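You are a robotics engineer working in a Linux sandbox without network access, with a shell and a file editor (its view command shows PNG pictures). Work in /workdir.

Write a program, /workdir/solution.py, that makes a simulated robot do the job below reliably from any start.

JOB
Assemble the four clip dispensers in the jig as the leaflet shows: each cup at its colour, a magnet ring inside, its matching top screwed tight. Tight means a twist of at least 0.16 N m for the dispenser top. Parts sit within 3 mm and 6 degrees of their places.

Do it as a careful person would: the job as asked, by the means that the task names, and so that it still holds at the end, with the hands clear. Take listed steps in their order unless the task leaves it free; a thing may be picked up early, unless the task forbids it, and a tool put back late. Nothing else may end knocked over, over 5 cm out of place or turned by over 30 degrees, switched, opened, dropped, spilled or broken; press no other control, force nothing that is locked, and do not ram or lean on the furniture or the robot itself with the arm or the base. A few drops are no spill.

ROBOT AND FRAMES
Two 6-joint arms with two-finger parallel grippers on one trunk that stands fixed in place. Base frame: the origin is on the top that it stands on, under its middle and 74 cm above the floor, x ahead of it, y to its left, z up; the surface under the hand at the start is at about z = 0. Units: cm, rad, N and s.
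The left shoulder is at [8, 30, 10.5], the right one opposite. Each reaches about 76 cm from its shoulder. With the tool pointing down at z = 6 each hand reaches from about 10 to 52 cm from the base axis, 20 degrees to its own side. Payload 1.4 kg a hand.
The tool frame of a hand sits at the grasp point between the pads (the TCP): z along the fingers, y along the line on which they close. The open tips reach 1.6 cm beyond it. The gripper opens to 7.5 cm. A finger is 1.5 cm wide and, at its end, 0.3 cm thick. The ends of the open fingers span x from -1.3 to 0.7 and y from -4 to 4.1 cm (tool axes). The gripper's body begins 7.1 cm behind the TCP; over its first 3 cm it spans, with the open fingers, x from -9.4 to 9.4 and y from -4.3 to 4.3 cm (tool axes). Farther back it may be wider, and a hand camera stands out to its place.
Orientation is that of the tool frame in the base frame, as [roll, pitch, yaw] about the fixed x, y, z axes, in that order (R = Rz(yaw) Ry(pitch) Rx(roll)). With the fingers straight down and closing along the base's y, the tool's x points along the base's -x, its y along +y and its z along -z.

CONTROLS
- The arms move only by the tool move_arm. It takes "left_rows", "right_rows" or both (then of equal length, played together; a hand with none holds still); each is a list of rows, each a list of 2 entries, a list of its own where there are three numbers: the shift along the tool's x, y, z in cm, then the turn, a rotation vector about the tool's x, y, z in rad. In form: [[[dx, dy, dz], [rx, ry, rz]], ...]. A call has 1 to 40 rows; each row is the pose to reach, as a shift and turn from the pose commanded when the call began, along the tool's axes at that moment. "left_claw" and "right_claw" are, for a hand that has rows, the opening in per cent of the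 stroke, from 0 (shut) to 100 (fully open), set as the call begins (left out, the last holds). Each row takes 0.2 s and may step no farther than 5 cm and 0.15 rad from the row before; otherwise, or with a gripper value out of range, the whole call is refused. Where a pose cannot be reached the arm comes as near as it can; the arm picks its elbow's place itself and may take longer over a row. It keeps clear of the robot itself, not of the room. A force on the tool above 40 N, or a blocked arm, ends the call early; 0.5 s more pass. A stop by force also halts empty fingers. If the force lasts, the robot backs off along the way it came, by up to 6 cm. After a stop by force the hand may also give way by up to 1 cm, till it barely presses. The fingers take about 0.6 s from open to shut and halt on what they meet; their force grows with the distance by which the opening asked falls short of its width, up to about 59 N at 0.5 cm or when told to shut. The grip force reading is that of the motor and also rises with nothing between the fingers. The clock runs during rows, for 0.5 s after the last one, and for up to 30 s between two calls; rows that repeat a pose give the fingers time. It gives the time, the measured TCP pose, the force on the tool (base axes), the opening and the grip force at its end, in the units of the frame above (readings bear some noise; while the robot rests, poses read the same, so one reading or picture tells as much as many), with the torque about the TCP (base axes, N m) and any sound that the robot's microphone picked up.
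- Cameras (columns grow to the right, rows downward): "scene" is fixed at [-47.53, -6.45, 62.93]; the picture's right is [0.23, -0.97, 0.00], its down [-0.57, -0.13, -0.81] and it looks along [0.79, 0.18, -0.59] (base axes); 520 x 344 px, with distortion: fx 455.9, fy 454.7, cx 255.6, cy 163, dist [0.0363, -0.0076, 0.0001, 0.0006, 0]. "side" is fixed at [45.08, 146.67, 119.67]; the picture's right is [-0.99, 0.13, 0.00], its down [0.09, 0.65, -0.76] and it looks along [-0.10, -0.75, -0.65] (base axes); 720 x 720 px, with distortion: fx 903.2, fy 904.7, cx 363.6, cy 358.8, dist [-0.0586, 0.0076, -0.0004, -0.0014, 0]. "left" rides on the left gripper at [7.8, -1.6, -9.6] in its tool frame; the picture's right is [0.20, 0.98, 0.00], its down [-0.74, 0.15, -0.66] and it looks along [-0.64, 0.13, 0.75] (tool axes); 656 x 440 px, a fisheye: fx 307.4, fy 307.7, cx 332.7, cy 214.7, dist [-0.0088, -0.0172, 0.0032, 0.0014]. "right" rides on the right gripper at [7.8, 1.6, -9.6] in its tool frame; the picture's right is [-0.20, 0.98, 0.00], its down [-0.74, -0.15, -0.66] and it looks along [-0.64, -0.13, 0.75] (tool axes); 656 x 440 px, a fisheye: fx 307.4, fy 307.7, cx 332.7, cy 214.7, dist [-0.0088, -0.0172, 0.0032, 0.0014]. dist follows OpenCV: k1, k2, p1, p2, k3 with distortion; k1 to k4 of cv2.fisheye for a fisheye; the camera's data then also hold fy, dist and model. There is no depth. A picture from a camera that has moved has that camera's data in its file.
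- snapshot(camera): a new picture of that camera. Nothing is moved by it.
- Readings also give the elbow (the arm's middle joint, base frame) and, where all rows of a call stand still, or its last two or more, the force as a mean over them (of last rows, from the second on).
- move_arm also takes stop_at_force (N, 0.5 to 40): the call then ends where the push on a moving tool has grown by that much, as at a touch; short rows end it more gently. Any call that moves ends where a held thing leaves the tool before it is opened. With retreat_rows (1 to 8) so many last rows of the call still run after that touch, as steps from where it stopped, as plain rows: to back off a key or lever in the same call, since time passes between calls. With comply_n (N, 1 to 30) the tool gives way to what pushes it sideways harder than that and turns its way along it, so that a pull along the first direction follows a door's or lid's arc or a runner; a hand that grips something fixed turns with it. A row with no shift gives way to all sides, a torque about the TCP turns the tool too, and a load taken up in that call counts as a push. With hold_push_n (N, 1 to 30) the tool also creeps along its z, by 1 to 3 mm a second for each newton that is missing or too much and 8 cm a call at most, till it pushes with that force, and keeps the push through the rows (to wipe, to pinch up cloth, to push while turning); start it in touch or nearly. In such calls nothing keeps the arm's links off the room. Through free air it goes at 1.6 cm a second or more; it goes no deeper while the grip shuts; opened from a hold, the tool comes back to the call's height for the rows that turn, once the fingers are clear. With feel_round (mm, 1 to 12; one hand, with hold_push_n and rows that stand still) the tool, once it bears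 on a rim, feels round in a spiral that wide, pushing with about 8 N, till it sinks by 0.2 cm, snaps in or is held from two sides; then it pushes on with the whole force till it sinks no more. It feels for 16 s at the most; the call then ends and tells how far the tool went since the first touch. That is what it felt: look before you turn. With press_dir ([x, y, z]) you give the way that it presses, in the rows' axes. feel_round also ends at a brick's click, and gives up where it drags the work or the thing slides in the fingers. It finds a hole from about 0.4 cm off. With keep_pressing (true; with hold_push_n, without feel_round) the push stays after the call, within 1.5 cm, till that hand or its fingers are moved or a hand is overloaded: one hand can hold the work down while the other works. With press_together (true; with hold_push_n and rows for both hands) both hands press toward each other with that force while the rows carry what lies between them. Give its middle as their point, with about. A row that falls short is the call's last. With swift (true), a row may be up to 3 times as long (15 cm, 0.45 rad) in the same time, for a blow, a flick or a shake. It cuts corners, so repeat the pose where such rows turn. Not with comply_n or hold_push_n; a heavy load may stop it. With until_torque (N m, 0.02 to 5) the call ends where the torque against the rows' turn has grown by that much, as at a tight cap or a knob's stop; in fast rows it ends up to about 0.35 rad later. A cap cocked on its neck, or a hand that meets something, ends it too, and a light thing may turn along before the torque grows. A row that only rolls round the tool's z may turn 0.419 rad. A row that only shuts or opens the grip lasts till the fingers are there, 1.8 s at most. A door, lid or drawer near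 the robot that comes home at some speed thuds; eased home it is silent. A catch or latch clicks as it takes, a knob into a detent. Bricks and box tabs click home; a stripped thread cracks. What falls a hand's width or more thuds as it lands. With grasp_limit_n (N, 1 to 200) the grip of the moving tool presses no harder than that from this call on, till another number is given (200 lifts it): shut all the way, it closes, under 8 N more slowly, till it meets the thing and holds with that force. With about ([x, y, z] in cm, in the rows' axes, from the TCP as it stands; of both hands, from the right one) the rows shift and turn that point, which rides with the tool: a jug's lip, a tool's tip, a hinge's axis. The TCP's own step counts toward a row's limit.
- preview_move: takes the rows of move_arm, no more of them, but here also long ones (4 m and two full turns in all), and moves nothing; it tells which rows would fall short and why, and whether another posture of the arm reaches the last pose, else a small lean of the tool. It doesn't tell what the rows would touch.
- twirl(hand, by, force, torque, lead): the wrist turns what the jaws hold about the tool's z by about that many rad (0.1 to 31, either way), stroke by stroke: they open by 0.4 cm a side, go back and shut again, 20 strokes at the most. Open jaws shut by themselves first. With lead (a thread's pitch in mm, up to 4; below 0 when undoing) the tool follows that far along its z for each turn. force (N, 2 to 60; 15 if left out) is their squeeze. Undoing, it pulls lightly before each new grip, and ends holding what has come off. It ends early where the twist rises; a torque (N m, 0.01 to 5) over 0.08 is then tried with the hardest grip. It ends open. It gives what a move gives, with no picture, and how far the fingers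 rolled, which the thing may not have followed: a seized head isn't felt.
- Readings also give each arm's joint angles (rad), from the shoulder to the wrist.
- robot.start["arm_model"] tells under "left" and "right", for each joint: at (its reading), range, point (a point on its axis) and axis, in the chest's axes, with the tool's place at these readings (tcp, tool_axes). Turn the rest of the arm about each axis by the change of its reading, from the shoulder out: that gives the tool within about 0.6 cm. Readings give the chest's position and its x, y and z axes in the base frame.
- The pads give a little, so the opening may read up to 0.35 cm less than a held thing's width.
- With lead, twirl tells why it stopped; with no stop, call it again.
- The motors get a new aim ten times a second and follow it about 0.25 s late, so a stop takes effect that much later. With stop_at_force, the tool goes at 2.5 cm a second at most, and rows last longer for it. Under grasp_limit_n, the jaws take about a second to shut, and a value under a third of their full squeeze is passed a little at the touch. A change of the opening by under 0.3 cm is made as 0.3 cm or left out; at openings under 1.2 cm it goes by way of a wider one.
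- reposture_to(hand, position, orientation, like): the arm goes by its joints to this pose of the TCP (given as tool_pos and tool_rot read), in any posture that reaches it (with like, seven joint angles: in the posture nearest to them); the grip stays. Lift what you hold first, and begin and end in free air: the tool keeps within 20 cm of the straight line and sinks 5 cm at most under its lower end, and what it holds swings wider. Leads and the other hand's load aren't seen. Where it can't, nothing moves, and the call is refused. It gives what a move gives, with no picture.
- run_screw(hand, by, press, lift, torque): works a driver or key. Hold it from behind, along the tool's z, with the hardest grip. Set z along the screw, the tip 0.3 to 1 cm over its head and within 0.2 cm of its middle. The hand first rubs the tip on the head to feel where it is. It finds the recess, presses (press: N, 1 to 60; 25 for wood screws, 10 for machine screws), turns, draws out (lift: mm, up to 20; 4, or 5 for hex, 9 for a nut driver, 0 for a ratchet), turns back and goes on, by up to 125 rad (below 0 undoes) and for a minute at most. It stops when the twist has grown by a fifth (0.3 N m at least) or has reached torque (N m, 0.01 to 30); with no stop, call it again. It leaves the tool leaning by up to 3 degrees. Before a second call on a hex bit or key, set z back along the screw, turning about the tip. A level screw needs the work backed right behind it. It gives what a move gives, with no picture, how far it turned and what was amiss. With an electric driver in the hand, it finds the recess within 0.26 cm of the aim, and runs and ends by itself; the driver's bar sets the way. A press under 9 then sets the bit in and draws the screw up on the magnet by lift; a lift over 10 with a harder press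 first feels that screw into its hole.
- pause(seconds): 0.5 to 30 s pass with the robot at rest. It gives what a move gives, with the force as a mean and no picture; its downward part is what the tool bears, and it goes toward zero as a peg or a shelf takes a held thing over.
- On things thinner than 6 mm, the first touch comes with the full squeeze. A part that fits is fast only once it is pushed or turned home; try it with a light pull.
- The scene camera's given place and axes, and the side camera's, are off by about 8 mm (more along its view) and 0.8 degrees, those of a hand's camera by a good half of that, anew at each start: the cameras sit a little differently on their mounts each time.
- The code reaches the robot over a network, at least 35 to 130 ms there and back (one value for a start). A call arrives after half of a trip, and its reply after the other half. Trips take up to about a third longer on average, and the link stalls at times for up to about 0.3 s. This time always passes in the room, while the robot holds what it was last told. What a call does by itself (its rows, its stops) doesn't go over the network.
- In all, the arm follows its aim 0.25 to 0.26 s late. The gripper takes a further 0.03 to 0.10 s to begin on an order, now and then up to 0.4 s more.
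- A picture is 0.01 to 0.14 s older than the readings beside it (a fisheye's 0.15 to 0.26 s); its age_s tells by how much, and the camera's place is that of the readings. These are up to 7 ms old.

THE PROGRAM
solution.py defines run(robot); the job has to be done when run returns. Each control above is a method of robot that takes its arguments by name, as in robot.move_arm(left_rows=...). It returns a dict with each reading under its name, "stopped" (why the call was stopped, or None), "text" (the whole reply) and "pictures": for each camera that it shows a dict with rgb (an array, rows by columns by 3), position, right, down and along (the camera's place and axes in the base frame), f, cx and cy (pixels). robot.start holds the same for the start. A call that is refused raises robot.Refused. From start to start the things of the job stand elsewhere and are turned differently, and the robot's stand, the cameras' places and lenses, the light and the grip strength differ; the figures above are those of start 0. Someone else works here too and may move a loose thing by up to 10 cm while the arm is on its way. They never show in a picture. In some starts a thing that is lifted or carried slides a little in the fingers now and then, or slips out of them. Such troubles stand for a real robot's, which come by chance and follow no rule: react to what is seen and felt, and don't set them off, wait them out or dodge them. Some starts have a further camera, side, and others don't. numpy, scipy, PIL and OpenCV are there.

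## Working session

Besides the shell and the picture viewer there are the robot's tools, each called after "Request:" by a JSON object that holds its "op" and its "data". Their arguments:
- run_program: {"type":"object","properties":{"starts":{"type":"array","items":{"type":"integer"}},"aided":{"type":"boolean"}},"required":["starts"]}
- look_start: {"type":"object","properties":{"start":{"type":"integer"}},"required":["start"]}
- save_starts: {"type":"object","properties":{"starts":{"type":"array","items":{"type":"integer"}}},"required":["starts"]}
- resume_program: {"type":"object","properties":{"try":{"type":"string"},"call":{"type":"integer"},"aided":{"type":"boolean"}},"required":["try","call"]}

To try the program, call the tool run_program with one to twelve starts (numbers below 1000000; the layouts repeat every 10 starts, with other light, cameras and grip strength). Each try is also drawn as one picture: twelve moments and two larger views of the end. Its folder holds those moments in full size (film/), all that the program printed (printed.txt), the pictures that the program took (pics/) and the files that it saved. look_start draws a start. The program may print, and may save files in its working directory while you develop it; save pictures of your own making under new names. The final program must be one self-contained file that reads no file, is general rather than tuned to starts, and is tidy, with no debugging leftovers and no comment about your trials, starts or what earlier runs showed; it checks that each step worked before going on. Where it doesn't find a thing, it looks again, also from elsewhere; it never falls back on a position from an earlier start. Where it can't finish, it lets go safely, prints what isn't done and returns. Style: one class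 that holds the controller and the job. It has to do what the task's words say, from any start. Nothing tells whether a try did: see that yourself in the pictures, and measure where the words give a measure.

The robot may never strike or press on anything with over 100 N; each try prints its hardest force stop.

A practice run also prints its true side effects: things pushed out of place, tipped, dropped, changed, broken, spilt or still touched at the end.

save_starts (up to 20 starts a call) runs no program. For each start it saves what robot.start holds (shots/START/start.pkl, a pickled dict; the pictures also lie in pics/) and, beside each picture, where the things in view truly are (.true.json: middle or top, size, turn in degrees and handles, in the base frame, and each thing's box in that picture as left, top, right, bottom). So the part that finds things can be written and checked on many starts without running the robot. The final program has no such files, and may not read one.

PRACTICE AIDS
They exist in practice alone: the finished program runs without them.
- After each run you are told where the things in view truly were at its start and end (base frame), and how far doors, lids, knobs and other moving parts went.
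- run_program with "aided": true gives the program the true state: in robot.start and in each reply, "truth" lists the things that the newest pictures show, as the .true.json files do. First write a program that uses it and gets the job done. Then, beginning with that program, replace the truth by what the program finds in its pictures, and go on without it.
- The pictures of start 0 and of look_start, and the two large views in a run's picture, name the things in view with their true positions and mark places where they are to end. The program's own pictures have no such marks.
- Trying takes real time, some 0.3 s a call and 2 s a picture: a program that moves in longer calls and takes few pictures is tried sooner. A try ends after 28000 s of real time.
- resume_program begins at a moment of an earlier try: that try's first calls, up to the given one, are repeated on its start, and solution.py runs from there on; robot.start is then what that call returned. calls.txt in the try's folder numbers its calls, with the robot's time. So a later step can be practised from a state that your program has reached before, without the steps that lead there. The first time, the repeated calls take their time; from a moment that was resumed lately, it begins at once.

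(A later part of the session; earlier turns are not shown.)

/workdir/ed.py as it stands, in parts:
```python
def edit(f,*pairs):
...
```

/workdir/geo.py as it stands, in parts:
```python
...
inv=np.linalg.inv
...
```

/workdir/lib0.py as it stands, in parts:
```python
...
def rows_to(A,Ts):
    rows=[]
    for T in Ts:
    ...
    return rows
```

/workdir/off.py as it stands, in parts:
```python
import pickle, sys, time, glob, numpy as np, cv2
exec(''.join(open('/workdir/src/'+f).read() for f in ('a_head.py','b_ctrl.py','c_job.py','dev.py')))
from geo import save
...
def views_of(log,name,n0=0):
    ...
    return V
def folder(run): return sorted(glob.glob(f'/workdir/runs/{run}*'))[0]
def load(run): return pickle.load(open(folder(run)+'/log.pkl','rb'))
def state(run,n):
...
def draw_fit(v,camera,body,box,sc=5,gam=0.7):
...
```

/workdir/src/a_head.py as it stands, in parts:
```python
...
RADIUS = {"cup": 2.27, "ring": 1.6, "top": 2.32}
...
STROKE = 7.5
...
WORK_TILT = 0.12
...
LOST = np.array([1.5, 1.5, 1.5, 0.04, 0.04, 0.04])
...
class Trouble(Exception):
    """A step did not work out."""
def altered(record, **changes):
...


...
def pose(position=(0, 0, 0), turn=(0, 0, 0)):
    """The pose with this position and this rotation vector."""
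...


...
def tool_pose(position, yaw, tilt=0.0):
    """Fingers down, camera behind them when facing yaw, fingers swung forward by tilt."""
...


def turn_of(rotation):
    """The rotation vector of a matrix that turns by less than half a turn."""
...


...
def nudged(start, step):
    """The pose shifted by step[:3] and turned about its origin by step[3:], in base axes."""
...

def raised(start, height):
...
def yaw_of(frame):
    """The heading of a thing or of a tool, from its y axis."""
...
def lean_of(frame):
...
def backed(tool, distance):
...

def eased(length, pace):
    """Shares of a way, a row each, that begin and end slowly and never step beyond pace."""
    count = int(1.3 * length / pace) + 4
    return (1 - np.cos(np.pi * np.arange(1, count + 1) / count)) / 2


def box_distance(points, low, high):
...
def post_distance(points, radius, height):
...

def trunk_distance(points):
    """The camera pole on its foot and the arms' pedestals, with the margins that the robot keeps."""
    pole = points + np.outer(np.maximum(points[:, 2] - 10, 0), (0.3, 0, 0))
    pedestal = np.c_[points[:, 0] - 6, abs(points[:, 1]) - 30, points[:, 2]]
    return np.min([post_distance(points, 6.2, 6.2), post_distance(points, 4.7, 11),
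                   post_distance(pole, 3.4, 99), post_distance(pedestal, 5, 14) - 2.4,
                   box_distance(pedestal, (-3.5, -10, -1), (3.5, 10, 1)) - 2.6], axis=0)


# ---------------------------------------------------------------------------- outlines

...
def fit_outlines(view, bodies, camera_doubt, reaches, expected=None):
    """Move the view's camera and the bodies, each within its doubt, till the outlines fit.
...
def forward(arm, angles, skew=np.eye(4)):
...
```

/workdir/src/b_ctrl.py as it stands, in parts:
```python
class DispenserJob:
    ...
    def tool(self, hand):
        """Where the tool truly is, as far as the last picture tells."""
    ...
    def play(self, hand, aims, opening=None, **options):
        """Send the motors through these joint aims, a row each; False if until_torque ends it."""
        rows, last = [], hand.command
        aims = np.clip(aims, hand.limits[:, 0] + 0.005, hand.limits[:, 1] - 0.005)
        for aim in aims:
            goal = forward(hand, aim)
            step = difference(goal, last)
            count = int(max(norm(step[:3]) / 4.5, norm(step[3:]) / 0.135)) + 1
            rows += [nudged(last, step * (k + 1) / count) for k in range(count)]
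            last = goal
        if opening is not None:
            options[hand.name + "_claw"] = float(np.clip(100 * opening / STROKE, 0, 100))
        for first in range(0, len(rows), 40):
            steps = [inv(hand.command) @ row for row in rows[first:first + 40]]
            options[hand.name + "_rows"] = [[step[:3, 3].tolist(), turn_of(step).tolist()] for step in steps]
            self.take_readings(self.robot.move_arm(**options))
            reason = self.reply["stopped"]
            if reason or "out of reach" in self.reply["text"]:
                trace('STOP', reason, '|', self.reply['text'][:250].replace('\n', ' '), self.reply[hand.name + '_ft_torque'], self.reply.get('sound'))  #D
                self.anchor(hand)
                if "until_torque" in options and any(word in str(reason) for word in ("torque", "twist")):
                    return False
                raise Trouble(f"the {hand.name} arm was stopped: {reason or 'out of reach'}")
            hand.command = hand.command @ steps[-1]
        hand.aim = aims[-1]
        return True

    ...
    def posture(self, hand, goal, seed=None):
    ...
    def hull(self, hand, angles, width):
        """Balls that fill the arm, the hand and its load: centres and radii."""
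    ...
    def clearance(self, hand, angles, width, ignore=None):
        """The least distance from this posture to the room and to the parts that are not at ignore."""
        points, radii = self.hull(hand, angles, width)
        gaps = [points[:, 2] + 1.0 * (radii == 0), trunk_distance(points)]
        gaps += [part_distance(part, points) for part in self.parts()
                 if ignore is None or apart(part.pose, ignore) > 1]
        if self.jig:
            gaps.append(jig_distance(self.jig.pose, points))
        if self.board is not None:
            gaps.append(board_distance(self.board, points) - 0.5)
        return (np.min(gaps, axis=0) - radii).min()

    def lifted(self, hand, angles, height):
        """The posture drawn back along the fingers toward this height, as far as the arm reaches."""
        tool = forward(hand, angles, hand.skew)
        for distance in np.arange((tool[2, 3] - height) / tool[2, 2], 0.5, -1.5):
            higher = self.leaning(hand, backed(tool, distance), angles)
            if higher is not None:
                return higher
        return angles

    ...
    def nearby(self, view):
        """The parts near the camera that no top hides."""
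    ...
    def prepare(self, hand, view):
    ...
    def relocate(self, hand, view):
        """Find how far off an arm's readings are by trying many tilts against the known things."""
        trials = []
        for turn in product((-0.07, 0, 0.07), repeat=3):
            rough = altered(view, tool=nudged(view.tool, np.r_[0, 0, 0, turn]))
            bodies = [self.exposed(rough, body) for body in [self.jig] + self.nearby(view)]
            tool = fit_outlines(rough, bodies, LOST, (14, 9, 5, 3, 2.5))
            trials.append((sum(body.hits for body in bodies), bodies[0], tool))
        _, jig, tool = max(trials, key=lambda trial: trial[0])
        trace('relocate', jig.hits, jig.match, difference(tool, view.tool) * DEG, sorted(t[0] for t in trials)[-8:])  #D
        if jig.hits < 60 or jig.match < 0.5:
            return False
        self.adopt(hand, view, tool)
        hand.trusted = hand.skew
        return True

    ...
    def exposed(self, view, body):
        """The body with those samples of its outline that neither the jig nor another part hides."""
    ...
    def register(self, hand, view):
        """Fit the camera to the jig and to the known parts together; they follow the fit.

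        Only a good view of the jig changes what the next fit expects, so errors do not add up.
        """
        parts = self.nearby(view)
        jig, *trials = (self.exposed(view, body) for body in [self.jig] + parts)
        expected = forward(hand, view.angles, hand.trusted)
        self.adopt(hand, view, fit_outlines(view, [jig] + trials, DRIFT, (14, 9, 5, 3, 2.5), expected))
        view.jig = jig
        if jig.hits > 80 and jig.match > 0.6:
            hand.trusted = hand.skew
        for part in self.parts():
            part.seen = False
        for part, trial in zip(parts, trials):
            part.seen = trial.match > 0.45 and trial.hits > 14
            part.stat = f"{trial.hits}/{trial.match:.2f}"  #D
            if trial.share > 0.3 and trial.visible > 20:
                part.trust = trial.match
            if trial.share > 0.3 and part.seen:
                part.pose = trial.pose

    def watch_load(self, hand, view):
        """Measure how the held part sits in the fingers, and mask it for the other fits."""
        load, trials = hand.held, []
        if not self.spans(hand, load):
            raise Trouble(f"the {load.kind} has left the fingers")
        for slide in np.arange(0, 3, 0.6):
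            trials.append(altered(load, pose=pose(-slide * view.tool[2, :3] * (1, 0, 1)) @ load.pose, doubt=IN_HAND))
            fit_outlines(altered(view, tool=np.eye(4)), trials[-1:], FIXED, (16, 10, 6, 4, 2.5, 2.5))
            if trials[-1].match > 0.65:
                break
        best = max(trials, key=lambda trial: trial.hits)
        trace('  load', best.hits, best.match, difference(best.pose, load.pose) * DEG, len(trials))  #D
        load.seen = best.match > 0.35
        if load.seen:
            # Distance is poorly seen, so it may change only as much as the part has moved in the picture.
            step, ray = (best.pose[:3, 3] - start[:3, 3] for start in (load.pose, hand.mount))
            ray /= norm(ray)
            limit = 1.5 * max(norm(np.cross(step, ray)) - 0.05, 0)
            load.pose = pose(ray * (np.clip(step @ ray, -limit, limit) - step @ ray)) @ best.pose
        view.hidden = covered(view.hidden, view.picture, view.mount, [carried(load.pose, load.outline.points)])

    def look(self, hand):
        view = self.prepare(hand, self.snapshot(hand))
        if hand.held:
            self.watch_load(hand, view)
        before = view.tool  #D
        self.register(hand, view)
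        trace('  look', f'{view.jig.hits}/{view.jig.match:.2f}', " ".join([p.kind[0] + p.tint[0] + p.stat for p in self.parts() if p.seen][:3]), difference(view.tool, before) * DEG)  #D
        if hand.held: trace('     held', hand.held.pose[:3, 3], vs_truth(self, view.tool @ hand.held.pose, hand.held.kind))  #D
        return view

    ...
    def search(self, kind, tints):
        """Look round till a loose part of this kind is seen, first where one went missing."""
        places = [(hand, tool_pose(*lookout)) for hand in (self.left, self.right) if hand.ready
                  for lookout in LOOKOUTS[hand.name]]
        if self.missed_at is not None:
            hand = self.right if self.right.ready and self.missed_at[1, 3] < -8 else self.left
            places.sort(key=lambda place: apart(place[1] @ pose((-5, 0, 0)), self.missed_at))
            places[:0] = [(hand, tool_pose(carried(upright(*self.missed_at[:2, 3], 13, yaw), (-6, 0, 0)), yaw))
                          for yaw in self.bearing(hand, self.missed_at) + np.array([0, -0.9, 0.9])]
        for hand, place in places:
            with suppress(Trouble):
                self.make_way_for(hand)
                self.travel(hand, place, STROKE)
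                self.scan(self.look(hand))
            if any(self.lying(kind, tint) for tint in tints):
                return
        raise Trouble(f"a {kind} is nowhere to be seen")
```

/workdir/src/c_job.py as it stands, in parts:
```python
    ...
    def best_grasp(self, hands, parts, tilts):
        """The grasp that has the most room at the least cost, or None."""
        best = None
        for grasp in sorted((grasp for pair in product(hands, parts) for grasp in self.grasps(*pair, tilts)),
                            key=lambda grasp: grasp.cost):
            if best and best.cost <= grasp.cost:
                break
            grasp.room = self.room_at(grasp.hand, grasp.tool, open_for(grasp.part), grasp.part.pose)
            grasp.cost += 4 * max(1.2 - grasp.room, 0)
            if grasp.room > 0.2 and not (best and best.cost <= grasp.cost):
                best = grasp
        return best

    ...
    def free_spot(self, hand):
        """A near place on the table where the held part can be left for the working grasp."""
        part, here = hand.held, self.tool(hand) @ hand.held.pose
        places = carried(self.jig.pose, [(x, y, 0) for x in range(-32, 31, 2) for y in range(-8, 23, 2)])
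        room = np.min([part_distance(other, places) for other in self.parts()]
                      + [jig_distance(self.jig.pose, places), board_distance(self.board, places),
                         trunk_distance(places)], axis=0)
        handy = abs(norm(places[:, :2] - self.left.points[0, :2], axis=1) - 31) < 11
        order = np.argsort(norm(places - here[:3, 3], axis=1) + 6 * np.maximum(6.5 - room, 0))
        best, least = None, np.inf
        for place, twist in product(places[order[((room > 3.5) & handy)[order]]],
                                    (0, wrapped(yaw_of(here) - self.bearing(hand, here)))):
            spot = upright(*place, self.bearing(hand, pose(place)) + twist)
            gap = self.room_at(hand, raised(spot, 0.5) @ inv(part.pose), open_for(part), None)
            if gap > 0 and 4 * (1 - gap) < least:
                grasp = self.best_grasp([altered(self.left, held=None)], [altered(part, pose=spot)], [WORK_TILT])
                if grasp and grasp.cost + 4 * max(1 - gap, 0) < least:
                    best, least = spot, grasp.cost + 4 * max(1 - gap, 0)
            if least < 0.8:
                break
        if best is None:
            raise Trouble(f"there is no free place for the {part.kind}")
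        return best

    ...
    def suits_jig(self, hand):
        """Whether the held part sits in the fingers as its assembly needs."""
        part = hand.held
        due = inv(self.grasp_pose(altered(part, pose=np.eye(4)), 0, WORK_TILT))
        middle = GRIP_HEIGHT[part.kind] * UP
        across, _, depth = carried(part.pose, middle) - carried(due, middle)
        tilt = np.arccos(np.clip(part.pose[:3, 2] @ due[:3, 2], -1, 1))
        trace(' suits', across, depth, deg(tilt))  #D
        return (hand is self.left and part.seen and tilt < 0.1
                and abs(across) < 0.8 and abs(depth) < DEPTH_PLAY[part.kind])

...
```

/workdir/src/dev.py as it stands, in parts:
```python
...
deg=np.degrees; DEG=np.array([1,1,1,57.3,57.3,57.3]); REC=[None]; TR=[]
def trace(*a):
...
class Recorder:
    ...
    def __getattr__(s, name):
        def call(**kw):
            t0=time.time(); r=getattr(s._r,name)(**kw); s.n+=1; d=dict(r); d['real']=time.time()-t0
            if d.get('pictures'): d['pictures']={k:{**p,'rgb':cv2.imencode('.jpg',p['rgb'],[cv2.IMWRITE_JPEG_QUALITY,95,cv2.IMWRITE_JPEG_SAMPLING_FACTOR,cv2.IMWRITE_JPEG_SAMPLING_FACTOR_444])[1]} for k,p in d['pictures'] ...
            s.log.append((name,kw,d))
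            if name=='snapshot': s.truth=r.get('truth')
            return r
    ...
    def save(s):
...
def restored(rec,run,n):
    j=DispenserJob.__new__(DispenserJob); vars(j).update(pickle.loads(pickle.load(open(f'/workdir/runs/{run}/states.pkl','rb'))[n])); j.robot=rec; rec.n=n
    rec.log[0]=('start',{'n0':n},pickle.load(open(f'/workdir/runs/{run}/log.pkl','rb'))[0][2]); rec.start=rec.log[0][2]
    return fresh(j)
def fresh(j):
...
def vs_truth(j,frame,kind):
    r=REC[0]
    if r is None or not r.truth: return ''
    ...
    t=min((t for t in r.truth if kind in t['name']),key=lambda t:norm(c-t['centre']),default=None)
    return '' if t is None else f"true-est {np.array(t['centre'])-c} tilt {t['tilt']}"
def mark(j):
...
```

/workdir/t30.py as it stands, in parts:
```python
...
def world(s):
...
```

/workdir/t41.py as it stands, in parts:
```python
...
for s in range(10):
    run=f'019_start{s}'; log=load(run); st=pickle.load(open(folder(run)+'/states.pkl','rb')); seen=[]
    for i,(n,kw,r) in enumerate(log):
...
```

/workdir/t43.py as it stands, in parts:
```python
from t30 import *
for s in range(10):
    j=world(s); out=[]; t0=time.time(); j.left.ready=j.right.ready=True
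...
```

```bash
cd /workdir && cat > t44.py <<'E'
from t30 import *
import re
j=world(0); X=[]
for f in ('020_start0','020_start1','021_start0'):
  for d in pickle.load(open(f'runs/{f}/prev.pkl','rb')):
    name,a,g,txt=d[0],d[1],d[2],d[5]; h=getattr(j,name); pts,rad=j.hull(h,a,7.5)
    pole = pts + np.outer(np.maximum(pts[:, 2] - 10, 0), (0.3, 0, 0))
    dp=(np.min([post_distance(pts,5,5),post_distance(pts,3.5,10),post_distance(pole,2.2,99)],axis=0)-rad).min()
    res=0 if 'every' in txt else 1 if "robot's body" in txt and 'joint' not in txt else -1
    if res>=0 and (dp>3.5 or res==0): X.append((np.c_[pts[:-5,0],abs(pts[:-5,1])-30,pts[:-5,2]],rad[:-5],res,g,name,f))
y=np.array([x[2] for x in X]); P=np.array([x[0] for x in X]); rad=X[0][1]; print(len(y),y.sum())
def score(d):
    o=np.argsort(d); e=np.r_[0,np.cumsum(y[o]==0)]+np.r_[np.cumsum(y[o][::-1])[::-1],0]; k=e.argmin(); return e[k],d[o][min(k,len(d)-1)],np.sort(d[y==1])[-4:].round(1)
out=[]
for cx in (4,5,6,7,8):
  for hx in (0,2,4):
   for hy in (0,2,4,6,8,10):
    for lo,hi in ((0,2),(0,5),(0,10),(4,6),(4,10),(8,12),(0,14),(6,14)):
        d=(box_distance(P.reshape(-1,3),(cx-hx,-hy,lo),(cx+hx,hy,hi)).reshape(len(y),-1)-rad).min(1); e,t,w=score(d); out.append((e,cx,hx,hy,lo,hi,round(t,1),w.tolist()))
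for o in sorted(out)[:8]: print(o)
E
python3 t44.py
```

```text
832 101
(np.int64(58), 7, 0, 8, 0, 5, np.float64(3.7), [6.1, 6.5, 7.8, 8.2])
(np.int64(59), 7, 0, 4, 0, 5, np.float64(6.1), [7.7, 7.8, 8.2, 9.2])
(np.int64(59), 7, 0, 4, 4, 6, np.float64(5.8), [7.0, 7.1, 7.5, 8.6])
(np.int64(59), 7, 0, 6, 0, 5, np.float64(4.8), [6.5, 7.3, 7.8, 8.2])
(np.int64(60), 6, 0, 4, 0, 5, np.float64(6.7), [7.7, 8.5, 8.9, 9.0])
(np.int64(60), 6, 2, 8, 4, 6, np.float64(2.4), [5.0, 5.1, 6.4, 6.8])
(np.int64(60), 7, 0, 0, 8, 12, np.float64(6.0), [9.4, 9.4, 10.2, 10.4])
(np.int64(60), 8, 0, 2, 0, 10, np.float64(4.4), [8.1, 8.1, 8.1, 8.4])
```

```bash
cd /workdir && cat >> t44.py <<'E'
print()
G=np.array([x[3] for x in X]); grid=np.array([(x,yy,z) for x in np.arange(-10,11,2.) for yy in (0,2,4) for z in np.arange(-20,3,2.)])
W=np.concatenate([np.einsum('nij,kj->nki',G[:,:3,:3],grid*(1,s,1))+G[:,None,:3,3] for s in (1,-1)],axis=0); W[...,1]=abs(W[...,1])-30
left=np.ones(len(y),bool); y0=y.copy()
shapes=[(cx,hx,hy,lo,hi) for cx in (6,8) for hx in (0,3.5) for hy in (0,4,7,10) for lo,hi in ((0,1),(0,2.5),(0,6),(0,10),(0,14))]
DD={s:box_distance(W.reshape(-1,3),(s[0]-s[1],-s[2],s[3]),(s[0]+s[1],s[2],s[4])).reshape(2,len(y),-1).min(0) for s in shapes}
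for it in range(4):
    best=[]
    for s,D in DD.items():
        t=np.sort(D[y0==0],axis=0)[1]; gain=((D<t)&((y0==1)&left)[:,None]).sum(0); k=gain.argmax(); best.append((gain[k],s,grid[k].tolist(),t[k].round(1),k))
    best.sort(key=lambda b:-b[0]); print([b[:4] for b in best[:3]]); g,s,_,t,k=best[0]; left&=~(DD[s][:,k]<t)
print((left&(y0==1)).sum())
E
python3 t44.py | tail -5 | sed 's/np.int64//g; s/np.float64//g'
```

```text
[((32), (6, 0, 4, 0, 6), [-4.0, 4.0, -10.0], (10.7)), ((32), (6, 0, 4, 0, 10), [-4.0, 4.0, -10.0], (8.8)), ((31), (6, 0, 7, 0, 6), [-2.0, 4.0, -4.0], (6.3))]
[((18), (6, 0, 0, 0, 14), [0.0, 4.0, -6.0], (8.9)), ((17), (6, 0, 0, 0, 10), [0.0, 4.0, -4.0], (8.8)), ((17), (6, 3.5, 0, 0, 10), [-2.0, 0.0, -2.0], (9.6))]
[((15), (8, 0, 10, 0, 1), [0.0, 4.0, -4.0], (5.8)), ((15), (8, 0, 10, 0, 2.5), [0.0, 4.0, -4.0], (4.7)), ((15), (8, 0, 10, 0, 6), [0.0, 4.0, -4.0], (3.2))]
[((10), (8, 0, 0, 0, 6), [10.0, 0.0, -12.0], (8.8)), ((10), (8, 0, 0, 0, 10), [10.0, 0.0, -16.0], (7.9)), ((9), (6, 0, 10, 0, 6), [0.0, 2.0, 0.0], (3.5))]
24
```

```bash
cd /workdir && python3 - <<'E'
from ed import edit
edit('a_head.py',
('def trunk_distance','# -----'),'''def trunk_distance(points):
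    """The camera pole on its foot, and the two arms' pedestals."""
    pole = points + np.outer(np.maximum(points[:, 2] - 10, 0), (0.3, 0, 0))
    pedestal = np.c_[points[:, 0] - 6, abs(points[:, 1]) - 30, points[:, 2]]
    return np.min([post_distance(points, 5, 5), post_distance(points, 3.5, 10),
                   post_distance(pole, 2.2, 99), post_distance(pedestal, 5.7, 14),
                   box_distance(pedestal, (-3.5, -10, -1), (3.5, 10, 1))], axis=0)


''',
'def eased(','''def rows_to(goals, start):
    """Poses as the rows of a call that begins at start."""
    steps = [inv(start) @ goal for goal in goals]
    return [[step[:3, 3].tolist(), Rotation.from_matrix(step[:3, :3]).as_rotvec().tolist()] for step in steps]


def eased(''')
edit('b_ctrl.py',
'trunk_distance(points)]\n        gaps +=','trunk_distance(points) - 1]\n        gaps +=',
'''            steps = [inv(hand.command) @ row for row in rows[first:first + 40]]
            options[hand.name + "_rows"] = [[step[:3, 3].tolist(), turn_of(step).tolist()] for step in steps]
''','''            options[hand.name + "_rows"] = rows_to(rows[first:first + 40], hand.command)
''',
'hand.command = hand.command @ steps[-1]','hand.command = rows[first:first + 40][-1]',
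'    def lifted(','''    def barred(self, hand, tool):
        """Whether the robot would refuse this pose as too near to its own body."""
        angles = self.posture(hand, tool)
        points, radii = self.hull(hand, angles, STROKE)
        if (trunk_distance(points) - radii).min() > 4.5:
            return False
        read = forward(hand, angles)
        way = [tool_pose((24, 12 * hand.side, 16), np.clip(yaw_of(read), -1.3, 1.3), WORK_TILT),
               backed(read, 5), raised(read, -0.7)]
        return "robot's body" in self.robot.preview_move(**{hand.name + "_rows": rows_to(way, hand.command)})["text"]

    def lifted(''')
edit('c_job.py',
'''            if grasp.room > 0.2 and not (best and best.cost <= grasp.cost):
                best = grasp
''','''            if grasp.room > 0.1 and not (best and best.cost <= grasp.cost):
                grasp.cost += 5 * self.barred(grasp.hand, grasp.tool)
                best = best if best and best.cost <= grasp.cost else grasp
''',
'trunk_distance(places)], axis=0)','trunk_distance(places) - 4], axis=0)')
edit('dev.py',"            if d.get('pictures')","            if name=='preview_move': trace('  preview',r['text'][:60])\n            if d.get('pictures')")
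E
sed -i 's/^for s in range(10):/DispenserJob.barred=lambda *a: False\nfor s in range(10):/' t43.py; python3 t43.py | sed 's/cl\[[^|]*|//g'; ./mk full
cat > t45.py <<'E'
# replay looks of run 019 with the present vision code
from off import *
import collections
S=collections.defaultdict(list)
class R: n=0; truth=None
for s in map(int,sys.argv[1:]):
    run=f'019_start{s}'; log=load(run); st=sorted(pickle.load(open(folder(run)+'/states.pkl','rb'))); V=views_of(log,'left'); REC[0]=R
    for a,b in zip(st,st[1:]):
        if a>330: break
        j=fresh(state(run,a)); h=j.left; held=bool(h.held)
        for v in [v for v in V if a<v.n<=b][:3]:
            if held!=(v.width<2*RADIUS[h.held.kind if held else 'ring']+0.6 if held else False) or (not held and v.width<4.9): break
            h.angles,h.width=v.angles,v.width; j.snapshot=lambda hand:v; R.n=v.n; R.truth=v.truth
            try: w=j.look(h)
            except Trouble: break
            if w.jig.visible>80: S['jig'].append(w.jig.match)
            if w.jig.visible>80 and w.jig.match<0.55: print(s,v.n,'jig',w.jig.hits,round(w.jig.match,2),end='; ')
            if held:
                l=[x for x in TR if ' load ' in x][-1].split(); S['load '+h.held.kind].append(float(l[3]))
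                if int(l[-1])>1: print(s,' '.join(l))
                t=[x for x in TR if ' held ' in x][-1]; e=np.array(t[t.index('true-est')+10:].split(']')[0].split(),float)
                if w.jig.hits>80: S['err '+h.held.kind].append(e)
print()
for k,x in S.items():
    x=np.array(x); print(k,len(x),np.percentile(x,[0,5,50,95],axis=0).round(2).T.tolist())
E
time python3 t45.py 1 3 5 7
```

```text
0 tl[  9 -18] t29 w-15 r1.2>[ 14 -10]0s| 1.0
1 tr[ 25 -17] t7 w0 r1.4>[ 17 -10]0s| 0.5
2 tr[ 25 -22] t7 w0 r1.4>[ 17 -10]0s| 0.6
3 tl[7 9] t7 w90 r1.0>[13  8]0s|tr[ 26 -19] t14 w0 r1.3>[ 17 -10]0s|tl[ 10 -17] t22 w-15 r1.2>[ 14 -10]0s| 1.3
4 tr[ 17 -21] t7 w-45 r1.4>[ 17 -10]0s|tr[10  2] t-15 w-15 r1.4>[14  4]0s| 1.0
5 tr[ 28 -18] t14 w0 r1.3>[18 -8]0s| 0.5
6 tl[ 6 10] t7 w90 r1.0>[13  8]0s|tr[ 20 -26] t7 w-45 r1.4>[ 17 -10]0s| 0.8
7  0.4
8 tl[ 8 -7] t7 w90 r0.5>[14 -7]0s|tl[ 10 -18] t29 w-15 r1.2>[ 14 -10]0s| 1.7
9 tr[ 18 -22] t7 w-45 r1.4>[ 17 -10]0s| 0.6
3 132 load 29 0.36 [ 0.6 -0.04 -0.59 1.88 10.55 2.33] 5
3 135 load 29 0.35 [-0.05 -0.12 0.18 2.51 0.42 0.59] 5
3 138 load 30 0.37 [ 0.11 -0.05 -0.28 2.19 -0.04 1.19] 5
3 141 load 29 0.35 [ 0.11 -0.05 -0.28 2.19 -0.08 1.21] 5
3 144 load 29 0.35 [ 0.1 -0.06 -0.25 2.28 -0.02 1.21] 5
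3 147 load 29 0.35 [ 0.1 -0.06 -0.25 2.31 0.04 1.23] 5
3 150 load 30 0.37 [-0.12 -0.1 0.25 2.29 -0.61 1.03] 5
3 153 load 31 0.38 [-0.11 -0.09 0.22 2.18 -0.48 1.27] 5
3 156 load 29 0.35 [-0.12 -0.1 0.25 2.24 -0.52 1.15] 5
3 159 load 27 0.33 [ 0.1 -0.05 -0.26 2.34 0.19 1.24] 5
3 162 load 29 0.35 [ 0.11 -0.06 -0.28 2.35 0.07 1.24] 5
3 165 load 29 0.35 [-0.11 -0.1 0.23 1.12 -0.45 0.62] 5
3 168 load 31 0.38 [-0.11 -0.1 0.22 1.03 -0.4 0.6 ] 5
3 171 load 30 0.37 [-0.12 -0.1 0.23 1. -0.43 0.71] 5
3 174 load 30 0.37 [-0.11 -0.1 0.23 1.1 -0.42 0.63] 5
3 177 load 31 0.38 [-0.11 -0.1 0.22 1.02 -0.43 0.74] 5
3 180 load 29 0.35 [-0.12 -0.1 0.25 1.11 -0.4 0.68] 5
3 183 load 30 0.37 [-0.11 -0.1 0.23 1.03 -0.47 0.52] 5
3 186 load 27 0.33 [ 0.12 -0.05 -0.3 0.98 0.15 0.49] 5
3 189 load 30 0.37 [ 0.12 -0.05 -0.3 0.93 0.15 0.53] 5
3 192 load 29 0.35 [-0.11 -0.09 0.23 0.82 -0.38 0.68] 5
3 195 load 25 0.30 [ 0.13 -0.05 -0.32 0.98 0.23 0.51] 5
3 198 load 30 0.37 [ 0.12 -0.06 -0.28 1.01 0.14 0.6 ] 5
3 201 load 30 0.37 [ 0.11 -0.05 -0.28 0.95 0.08 0.67] 5
3 204 load 28 0.34 [ 0.14 -0.05 -0.32 1.02 0.34 0.57] 5
3 207 load 30 0.37 [ 0.13 -0.05 -0.31 1.04 0.26 0.57] 5
3 210 load 29 0.35 [ 0.13 -0.05 -0.32 1.04 0.36 0.58] 5
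3 213 load 30 0.37 [ 0.13 -0.05 -0.3 1.01 0.29 0.63] 5
3 216 load 59 0.50 [ 0.12 -0.05 0.36 -0.34 7.96 -0.8 ] 5
3 219 load 30 0.36 [ 0.11 -0.03 -0.29 -0.15 -0.14 0.06] 5
3 222 load 29 0.35 [ 0.11 -0.03 -0.3 -0.07 -0.1 0.03] 5
3 225 load 29 0.35 [ 0.12 -0.03 -0.3 -0.1 -0.15 0.14] 5
3 228 load 29 0.35 [ 0.11 -0.03 -0.3 -0.14 -0.16 0.02] 5
3 231 load 27 0.33 [ 0.12 -0.02 -0.3 -0.17 -0.02 0.08] 5
3 234 load 63 0.53 [ 0.15 -0.04 0.31 -0.63 8.16 -0.81] 5
3 237 load 31 0.38 [-0.11 -0.06 0.2 -0.31 -0.68 0.15] 5
3 240 load 30 0.37 [ 0.11 -0.02 -0.3 -0.26 -0.37 0.12] 5
3 243 load 30 0.37 [ 0.11 -0.02 -0.31 -0.4 -0.5 0.33] 5
3 246 load 31 0.38 [ 0.08 -0.03 -0.29 -0.32 -1.11 -0.04] 5
5 23 jig 61 0.33; 5 25 jig 74 0.4; 5 27 jig 71 0.39; 5 30 jig 99 0.53; 7 64 load 75 0.91 [ 0.7 -0.03 2.39 0.32 -1.01 -0.53] 4
7 67 load 73 0.89 [ 0.71 -0.04 2.39 0.39 -0.87 -0.56] 4
7 70 load 76 0.93 [ 0.7 -0.04 2.39 0.3 -1.05 -0.64] 4
7 73 load 75 0.91 [ 0.69 -0.04 2.39 0.25 -1.09 -0.61] 4
7 76 load 75 0.91 [ 0.69 -0.04 2.39 0.32 -1.05 -0.53] 4
7 79 load 74 0.90 [ 0.69 -0.04 2.39 0.29 -1.09 -0.64] 4
7 82 load 75 0.91 [ 0.69 -0.04 2.37 0.31 -1.17 -0.62] 4
7 85 load 77 0.94 [ 0.69 -0.04 2.4 0.34 -1. -0.52] 4
7 88 load 77 0.94 [ 0.69 -0.05 2.39 0.43 -1.12 -0.41] 3
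7 91 load 75 0.91 [ 0.69 -0.05 2.38 0.42 -1.12 -0.53] 3
7 94 load 76 0.93 [ 0.7 -0.06 2.37 0.63 -1.07 -0.28] 3
7 97 load 75 0.91 [ 0.7 -0.06 2.36 0.52 -1.17 -0.51] 3
7 100 load 58 0.72 [ 0.71 -0.07 2.27 0.6 -1.46 -0.45] 3
7 103 load 72 0.88 [ 0.72 -0.06 2.32 0.55 -1.18 -0.51] 3
7 106 load 77 0.94 [ 0.72 -0.05 2.38 0.4 -0.81 -0.75] 4
7 109 load 76 0.93 [ 0.71 -0.06 2.4 0.6 -0.78 -0.49] 4
7 112 load 76 0.93 [ 0.71 -0.07 2.37 0.7 -0.9 -0.19] 4
7 115 load 76 0.93 [ 0.71 -0.08 2.37 0.8 -0.94 0.03] 4
7 118 load 76 0.93 [ 0.71 -0.09 2.37 0.98 -0.81 -0.05] 4
7 121 load 77 0.94 [ 0.72 -0.09 2.36 1.12 -0.82 0.22] 4
7 124 load 77 0.94 [ 0.72 -0.1 2.38 1.19 -0.72 -0.16] 4
7 127 load 78 0.95 [ 0.73 -0.1 2.35 1.05 -0.76 0.18] 4
7 130 load 71 0.87 [ 0.72 -0.1 2.35 0.92 -0.96 0.07] 4
7 133 load 65 0.79 [ 0.72 -0.09 2.33 0.66 -1.41 0.26] 4
7 136 load 34 0.41 [ 1.07 -0.11 2.11 0.51 0.99 0.05] 5
7 139 load 29 0.41 [ 1.15 0.1 0.3 -2.02 -7.97 -0.4 ] 5
7 142 load 28 0.41 [ 1.18 0.09 0.2 -1.76 -8.5 -0.35] 5
7 145 load 29 0.41 [ 1.12 0.08 0.46 -2.02 -7.46 -0.26] 5
7 148 load 29 0.35 [ 1.06 -0.13 2.14 1.1 1.14 0.43] 5
7 151 load 28 0.34 [ 1.11 -0.1 2.12 0.67 1.69 0.22] 5
7 154 load 29 0.41 [ 1.16 0.09 0.26 -1.4 -8.42 -0.39] 5
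7 157 load 23 0.33 [ 1.53 0.14 -0.25 0.76 4.52 -0.04] 5
7 160 load 27 0.42 [ 1.19 0.15 0.04 -2.43 -8.91 -0.69] 5
7 163 load 31 0.45 [ 1.15 0.12 0.24 -2.18 -8.22 -0.49] 5
7 166 load 29 0.44 [ 1.26 0.16 -0.21 -2.48 -9.89 -0.6 ] 5
7 169 load 27 0.41 [ 1.3 0.17 -0.41 -2.48 -10.81 -0.75] 5
7 172 load 22 0.32 [ 1.64 0.16 -0.42 0.95 7.32 0.05] 5
7 175 load 24 0.36 [ 1.75 0.15 -0.96 1.57 4.28 -0.14] 5
7 178 load 24 0.36 [ 1.77 0.16 -0.93 1.17 4.48 -0.35] 5
7 181 load 23 0.34 [ 1.76 0.14 -0.72 1.46 6.47 -0.4 ] 5
7 184 load 24 0.36 [ 1.78 0.17 -1.09 1.17 2.91 -0.57] 5
7 187 load 20 0.30 [ 1.79 0.16 -1.09 0.95 3.58 -0.23] 5
7 190 load 19 0.29 [ 1.83 0.25 -1.53 -0.43 0.31 -0.91] 5
7 193 load 11 0.16 [-0.31 0.16 -0.45 1.78 -9.79 -0.24] 5

jig 128 [0.33, 0.9, 0.99, 1.0]
load cup 134 [0.16, 0.33, 0.79, 0.95]
err cup 43 [[-0.76, -0.34, 0.07, 0.15], [-0.88, -0.21, -0.05, 0.35], [-0.21, -0.18, -0.01, 0.16]]
load ring 24 [0.7, 0.76, 0.9, 1.0]
err ring 24 [[-0.11, -0.08, -0.02, 0.06], [-0.07, -0.05, 0.03, 0.08], [-0.06, -0.05, 0.04, 0.06]]
load top 15 [0.75, 0.78, 0.89, 0.94]
err top 15 [[0.01, 0.02, 0.09, 0.16], [-0.03, -0.02, 0.01, 0.04], [-0.11, -0.1, -0.05, -0.01]]
real	0m32.428s
user	0m31.714s
sys	0m1.004s
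```

```bash
cd /workdir && cat > t46.py <<'E'
from off import *
ims=[]
for run,a,k in (('019_start3',129,132),('019_start3',129,135),('019_start6',187,189),('019_start1',100,102)):
    j=fresh(state(run,a)); h=j.left; v=[v for v in views_of(load(run),'left') if v.n==k][0]; h.angles,h.width=v.angles,v.width; j.prepare(h,v); hid=v.hidden
    j.watch_load(h,v); v.hidden=hid; print(deg(lean_of(v.tool@h.held.pose)),h.width)
    ims.append(draw_fit(v,h.mount,h.held,(240,60,430,330),2))
save('v/a.png',np.hstack(ims))
E
python3 t46.py
```

```text
   load 29 0.36 [ 0.6  -0.04 -0.59  1.88 10.55  2.33] 5
8.49747325169753 4.35
   load 27 0.34 [ 0.61 -0.04 -0.61  2.   10.69  2.24] 5
4.617585481277008 4.35
   load 37 0.62 [ 0.03 -0.    0.09  0.16  1.66  0.02] 5
2.576076692978136 4.34
   load 49 0.82 [ 0.05 -0.03 -0.02  0.57  0.8   0.46] 1
1.724379891450644 4.35
```

View /workdir/v/a.png

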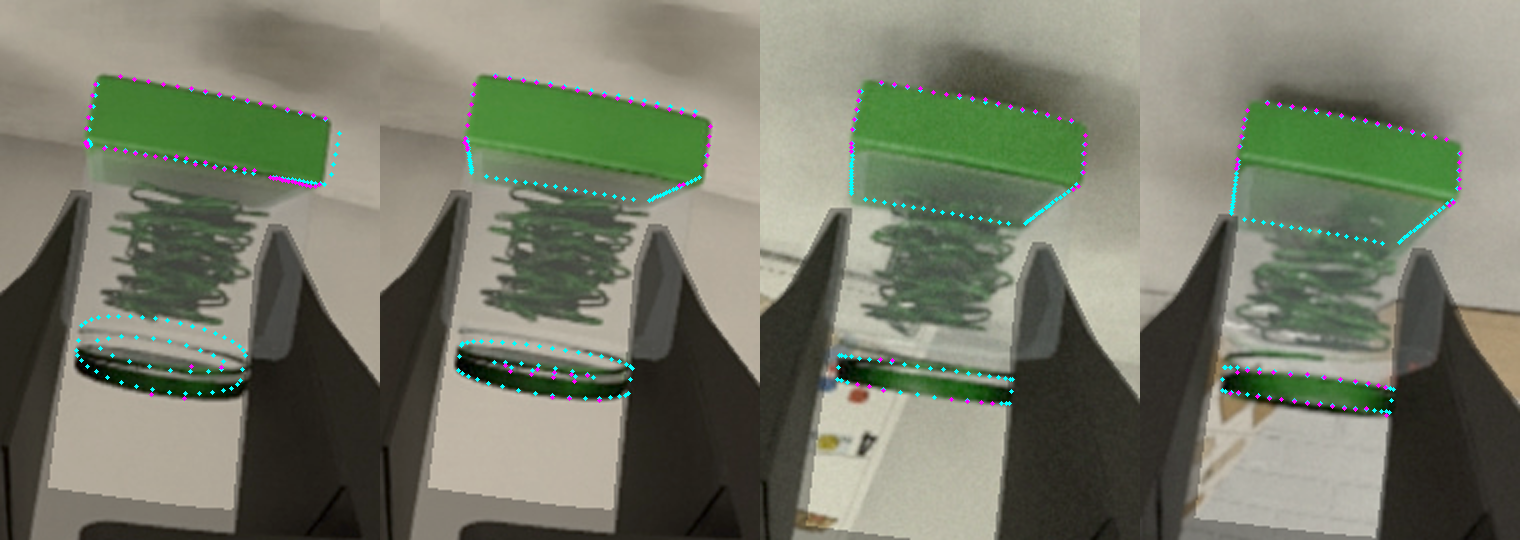

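```bash
cd /workdir && python3 - <<'E'
from ed import edit
edit('b_ctrl.py',
'load.seen = best.match > 0.35','load.seen = best.match > 0.55',
'''            rough = altered(view, tool=nudged(view.tool, np.r_[0, 0, 0, turn]))
            bodies = [self.exposed(rough, body) for body in [self.jig] + self.nearby(view)]
            tool = fit_outlines(rough, bodies, LOST, (14, 9, 5, 3, 2.5))
''','''            rough = altered(view, tool=view.tool @ view.mount @ pose(turn=turn) @ inv(view.mount))
            bodies = [self.exposed(rough, body) for body in [self.jig] + self.nearby(view)]
            tool = fit_outlines(rough, bodies, LOST, (14, 9, 5, 3, 2.5), view.tool)
''',
'for turn in product((-0.07, 0, 0.07), repeat=3):','for turn in product((-0.12, -0.06, 0, 0.06, 0.12), (-0.12, -0.06, 0, 0.06, 0.12), [0]):',
'if jig.hits < 60 or jig.match < 0.5:','if jig.hits < 60 or jig.match < 0.7:',
'if jig.hits > 80 and jig.match > 0.6:','if jig.hits > 80 and jig.match > 0.75:',
'''        self.register(hand, view)
        trace('  look\'''','''        self.register(hand, view)
        if view.jig.visible > 80 and view.jig.match < 0.7 and self.relocate(hand, view):
            self.register(hand, view)
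        trace('  look\'''')
edit('c_job.py','''            self.look(hand)
            if not self.suits_jig(hand):
''','''            if self.look(hand).jig.match < 0.6:
                raise Trouble("the jig is not seen clearly")
            if not self.suits_jig(hand):
''',
"        trace(' suits', across, depth, deg(tilt))  #D\n","        if abs(across) > 0.3 or abs(depth) > 0.3 or tilt > 0.06: trace(' suits', across, depth, deg(tilt))  #D\n")
E
./mk full; cat > summ.py <<'E'
import sys,glob,re,collections
for f in sorted(glob.glob(f'/workdir/runs/{sys.argv[1]}_*/trace.txt')):
    L=open(f).read().split('\n'); T=[]
    for l in L:
        if ' TROUBLE ' in l:
            n,_,m=l.split(' ',2); m=m.replace('the ','')[:60]
            if T and T[-1][1]==m: T[-1][2]+=1
            else: T.append([n,m,1])
    end=[l for l in L if ' END ' in l or 'Error' in l]; real=[l for l in L if ' real ' in l]
    print(f.split('/')[-2],(end[-1][:90] if end else 'NO END'),re.sub(r'\.\d+','',real[-1]) if real else '','picks',sum(' PICK ' in l for l in L),'reloc',sum('relocate' in l for l in L))
    if T: print('    ','; '.join(f"{n} {m}"+(f' x{c}' if c>1 else '') for n,m,c in T[:9]))
E
```

```text
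(no output)
```

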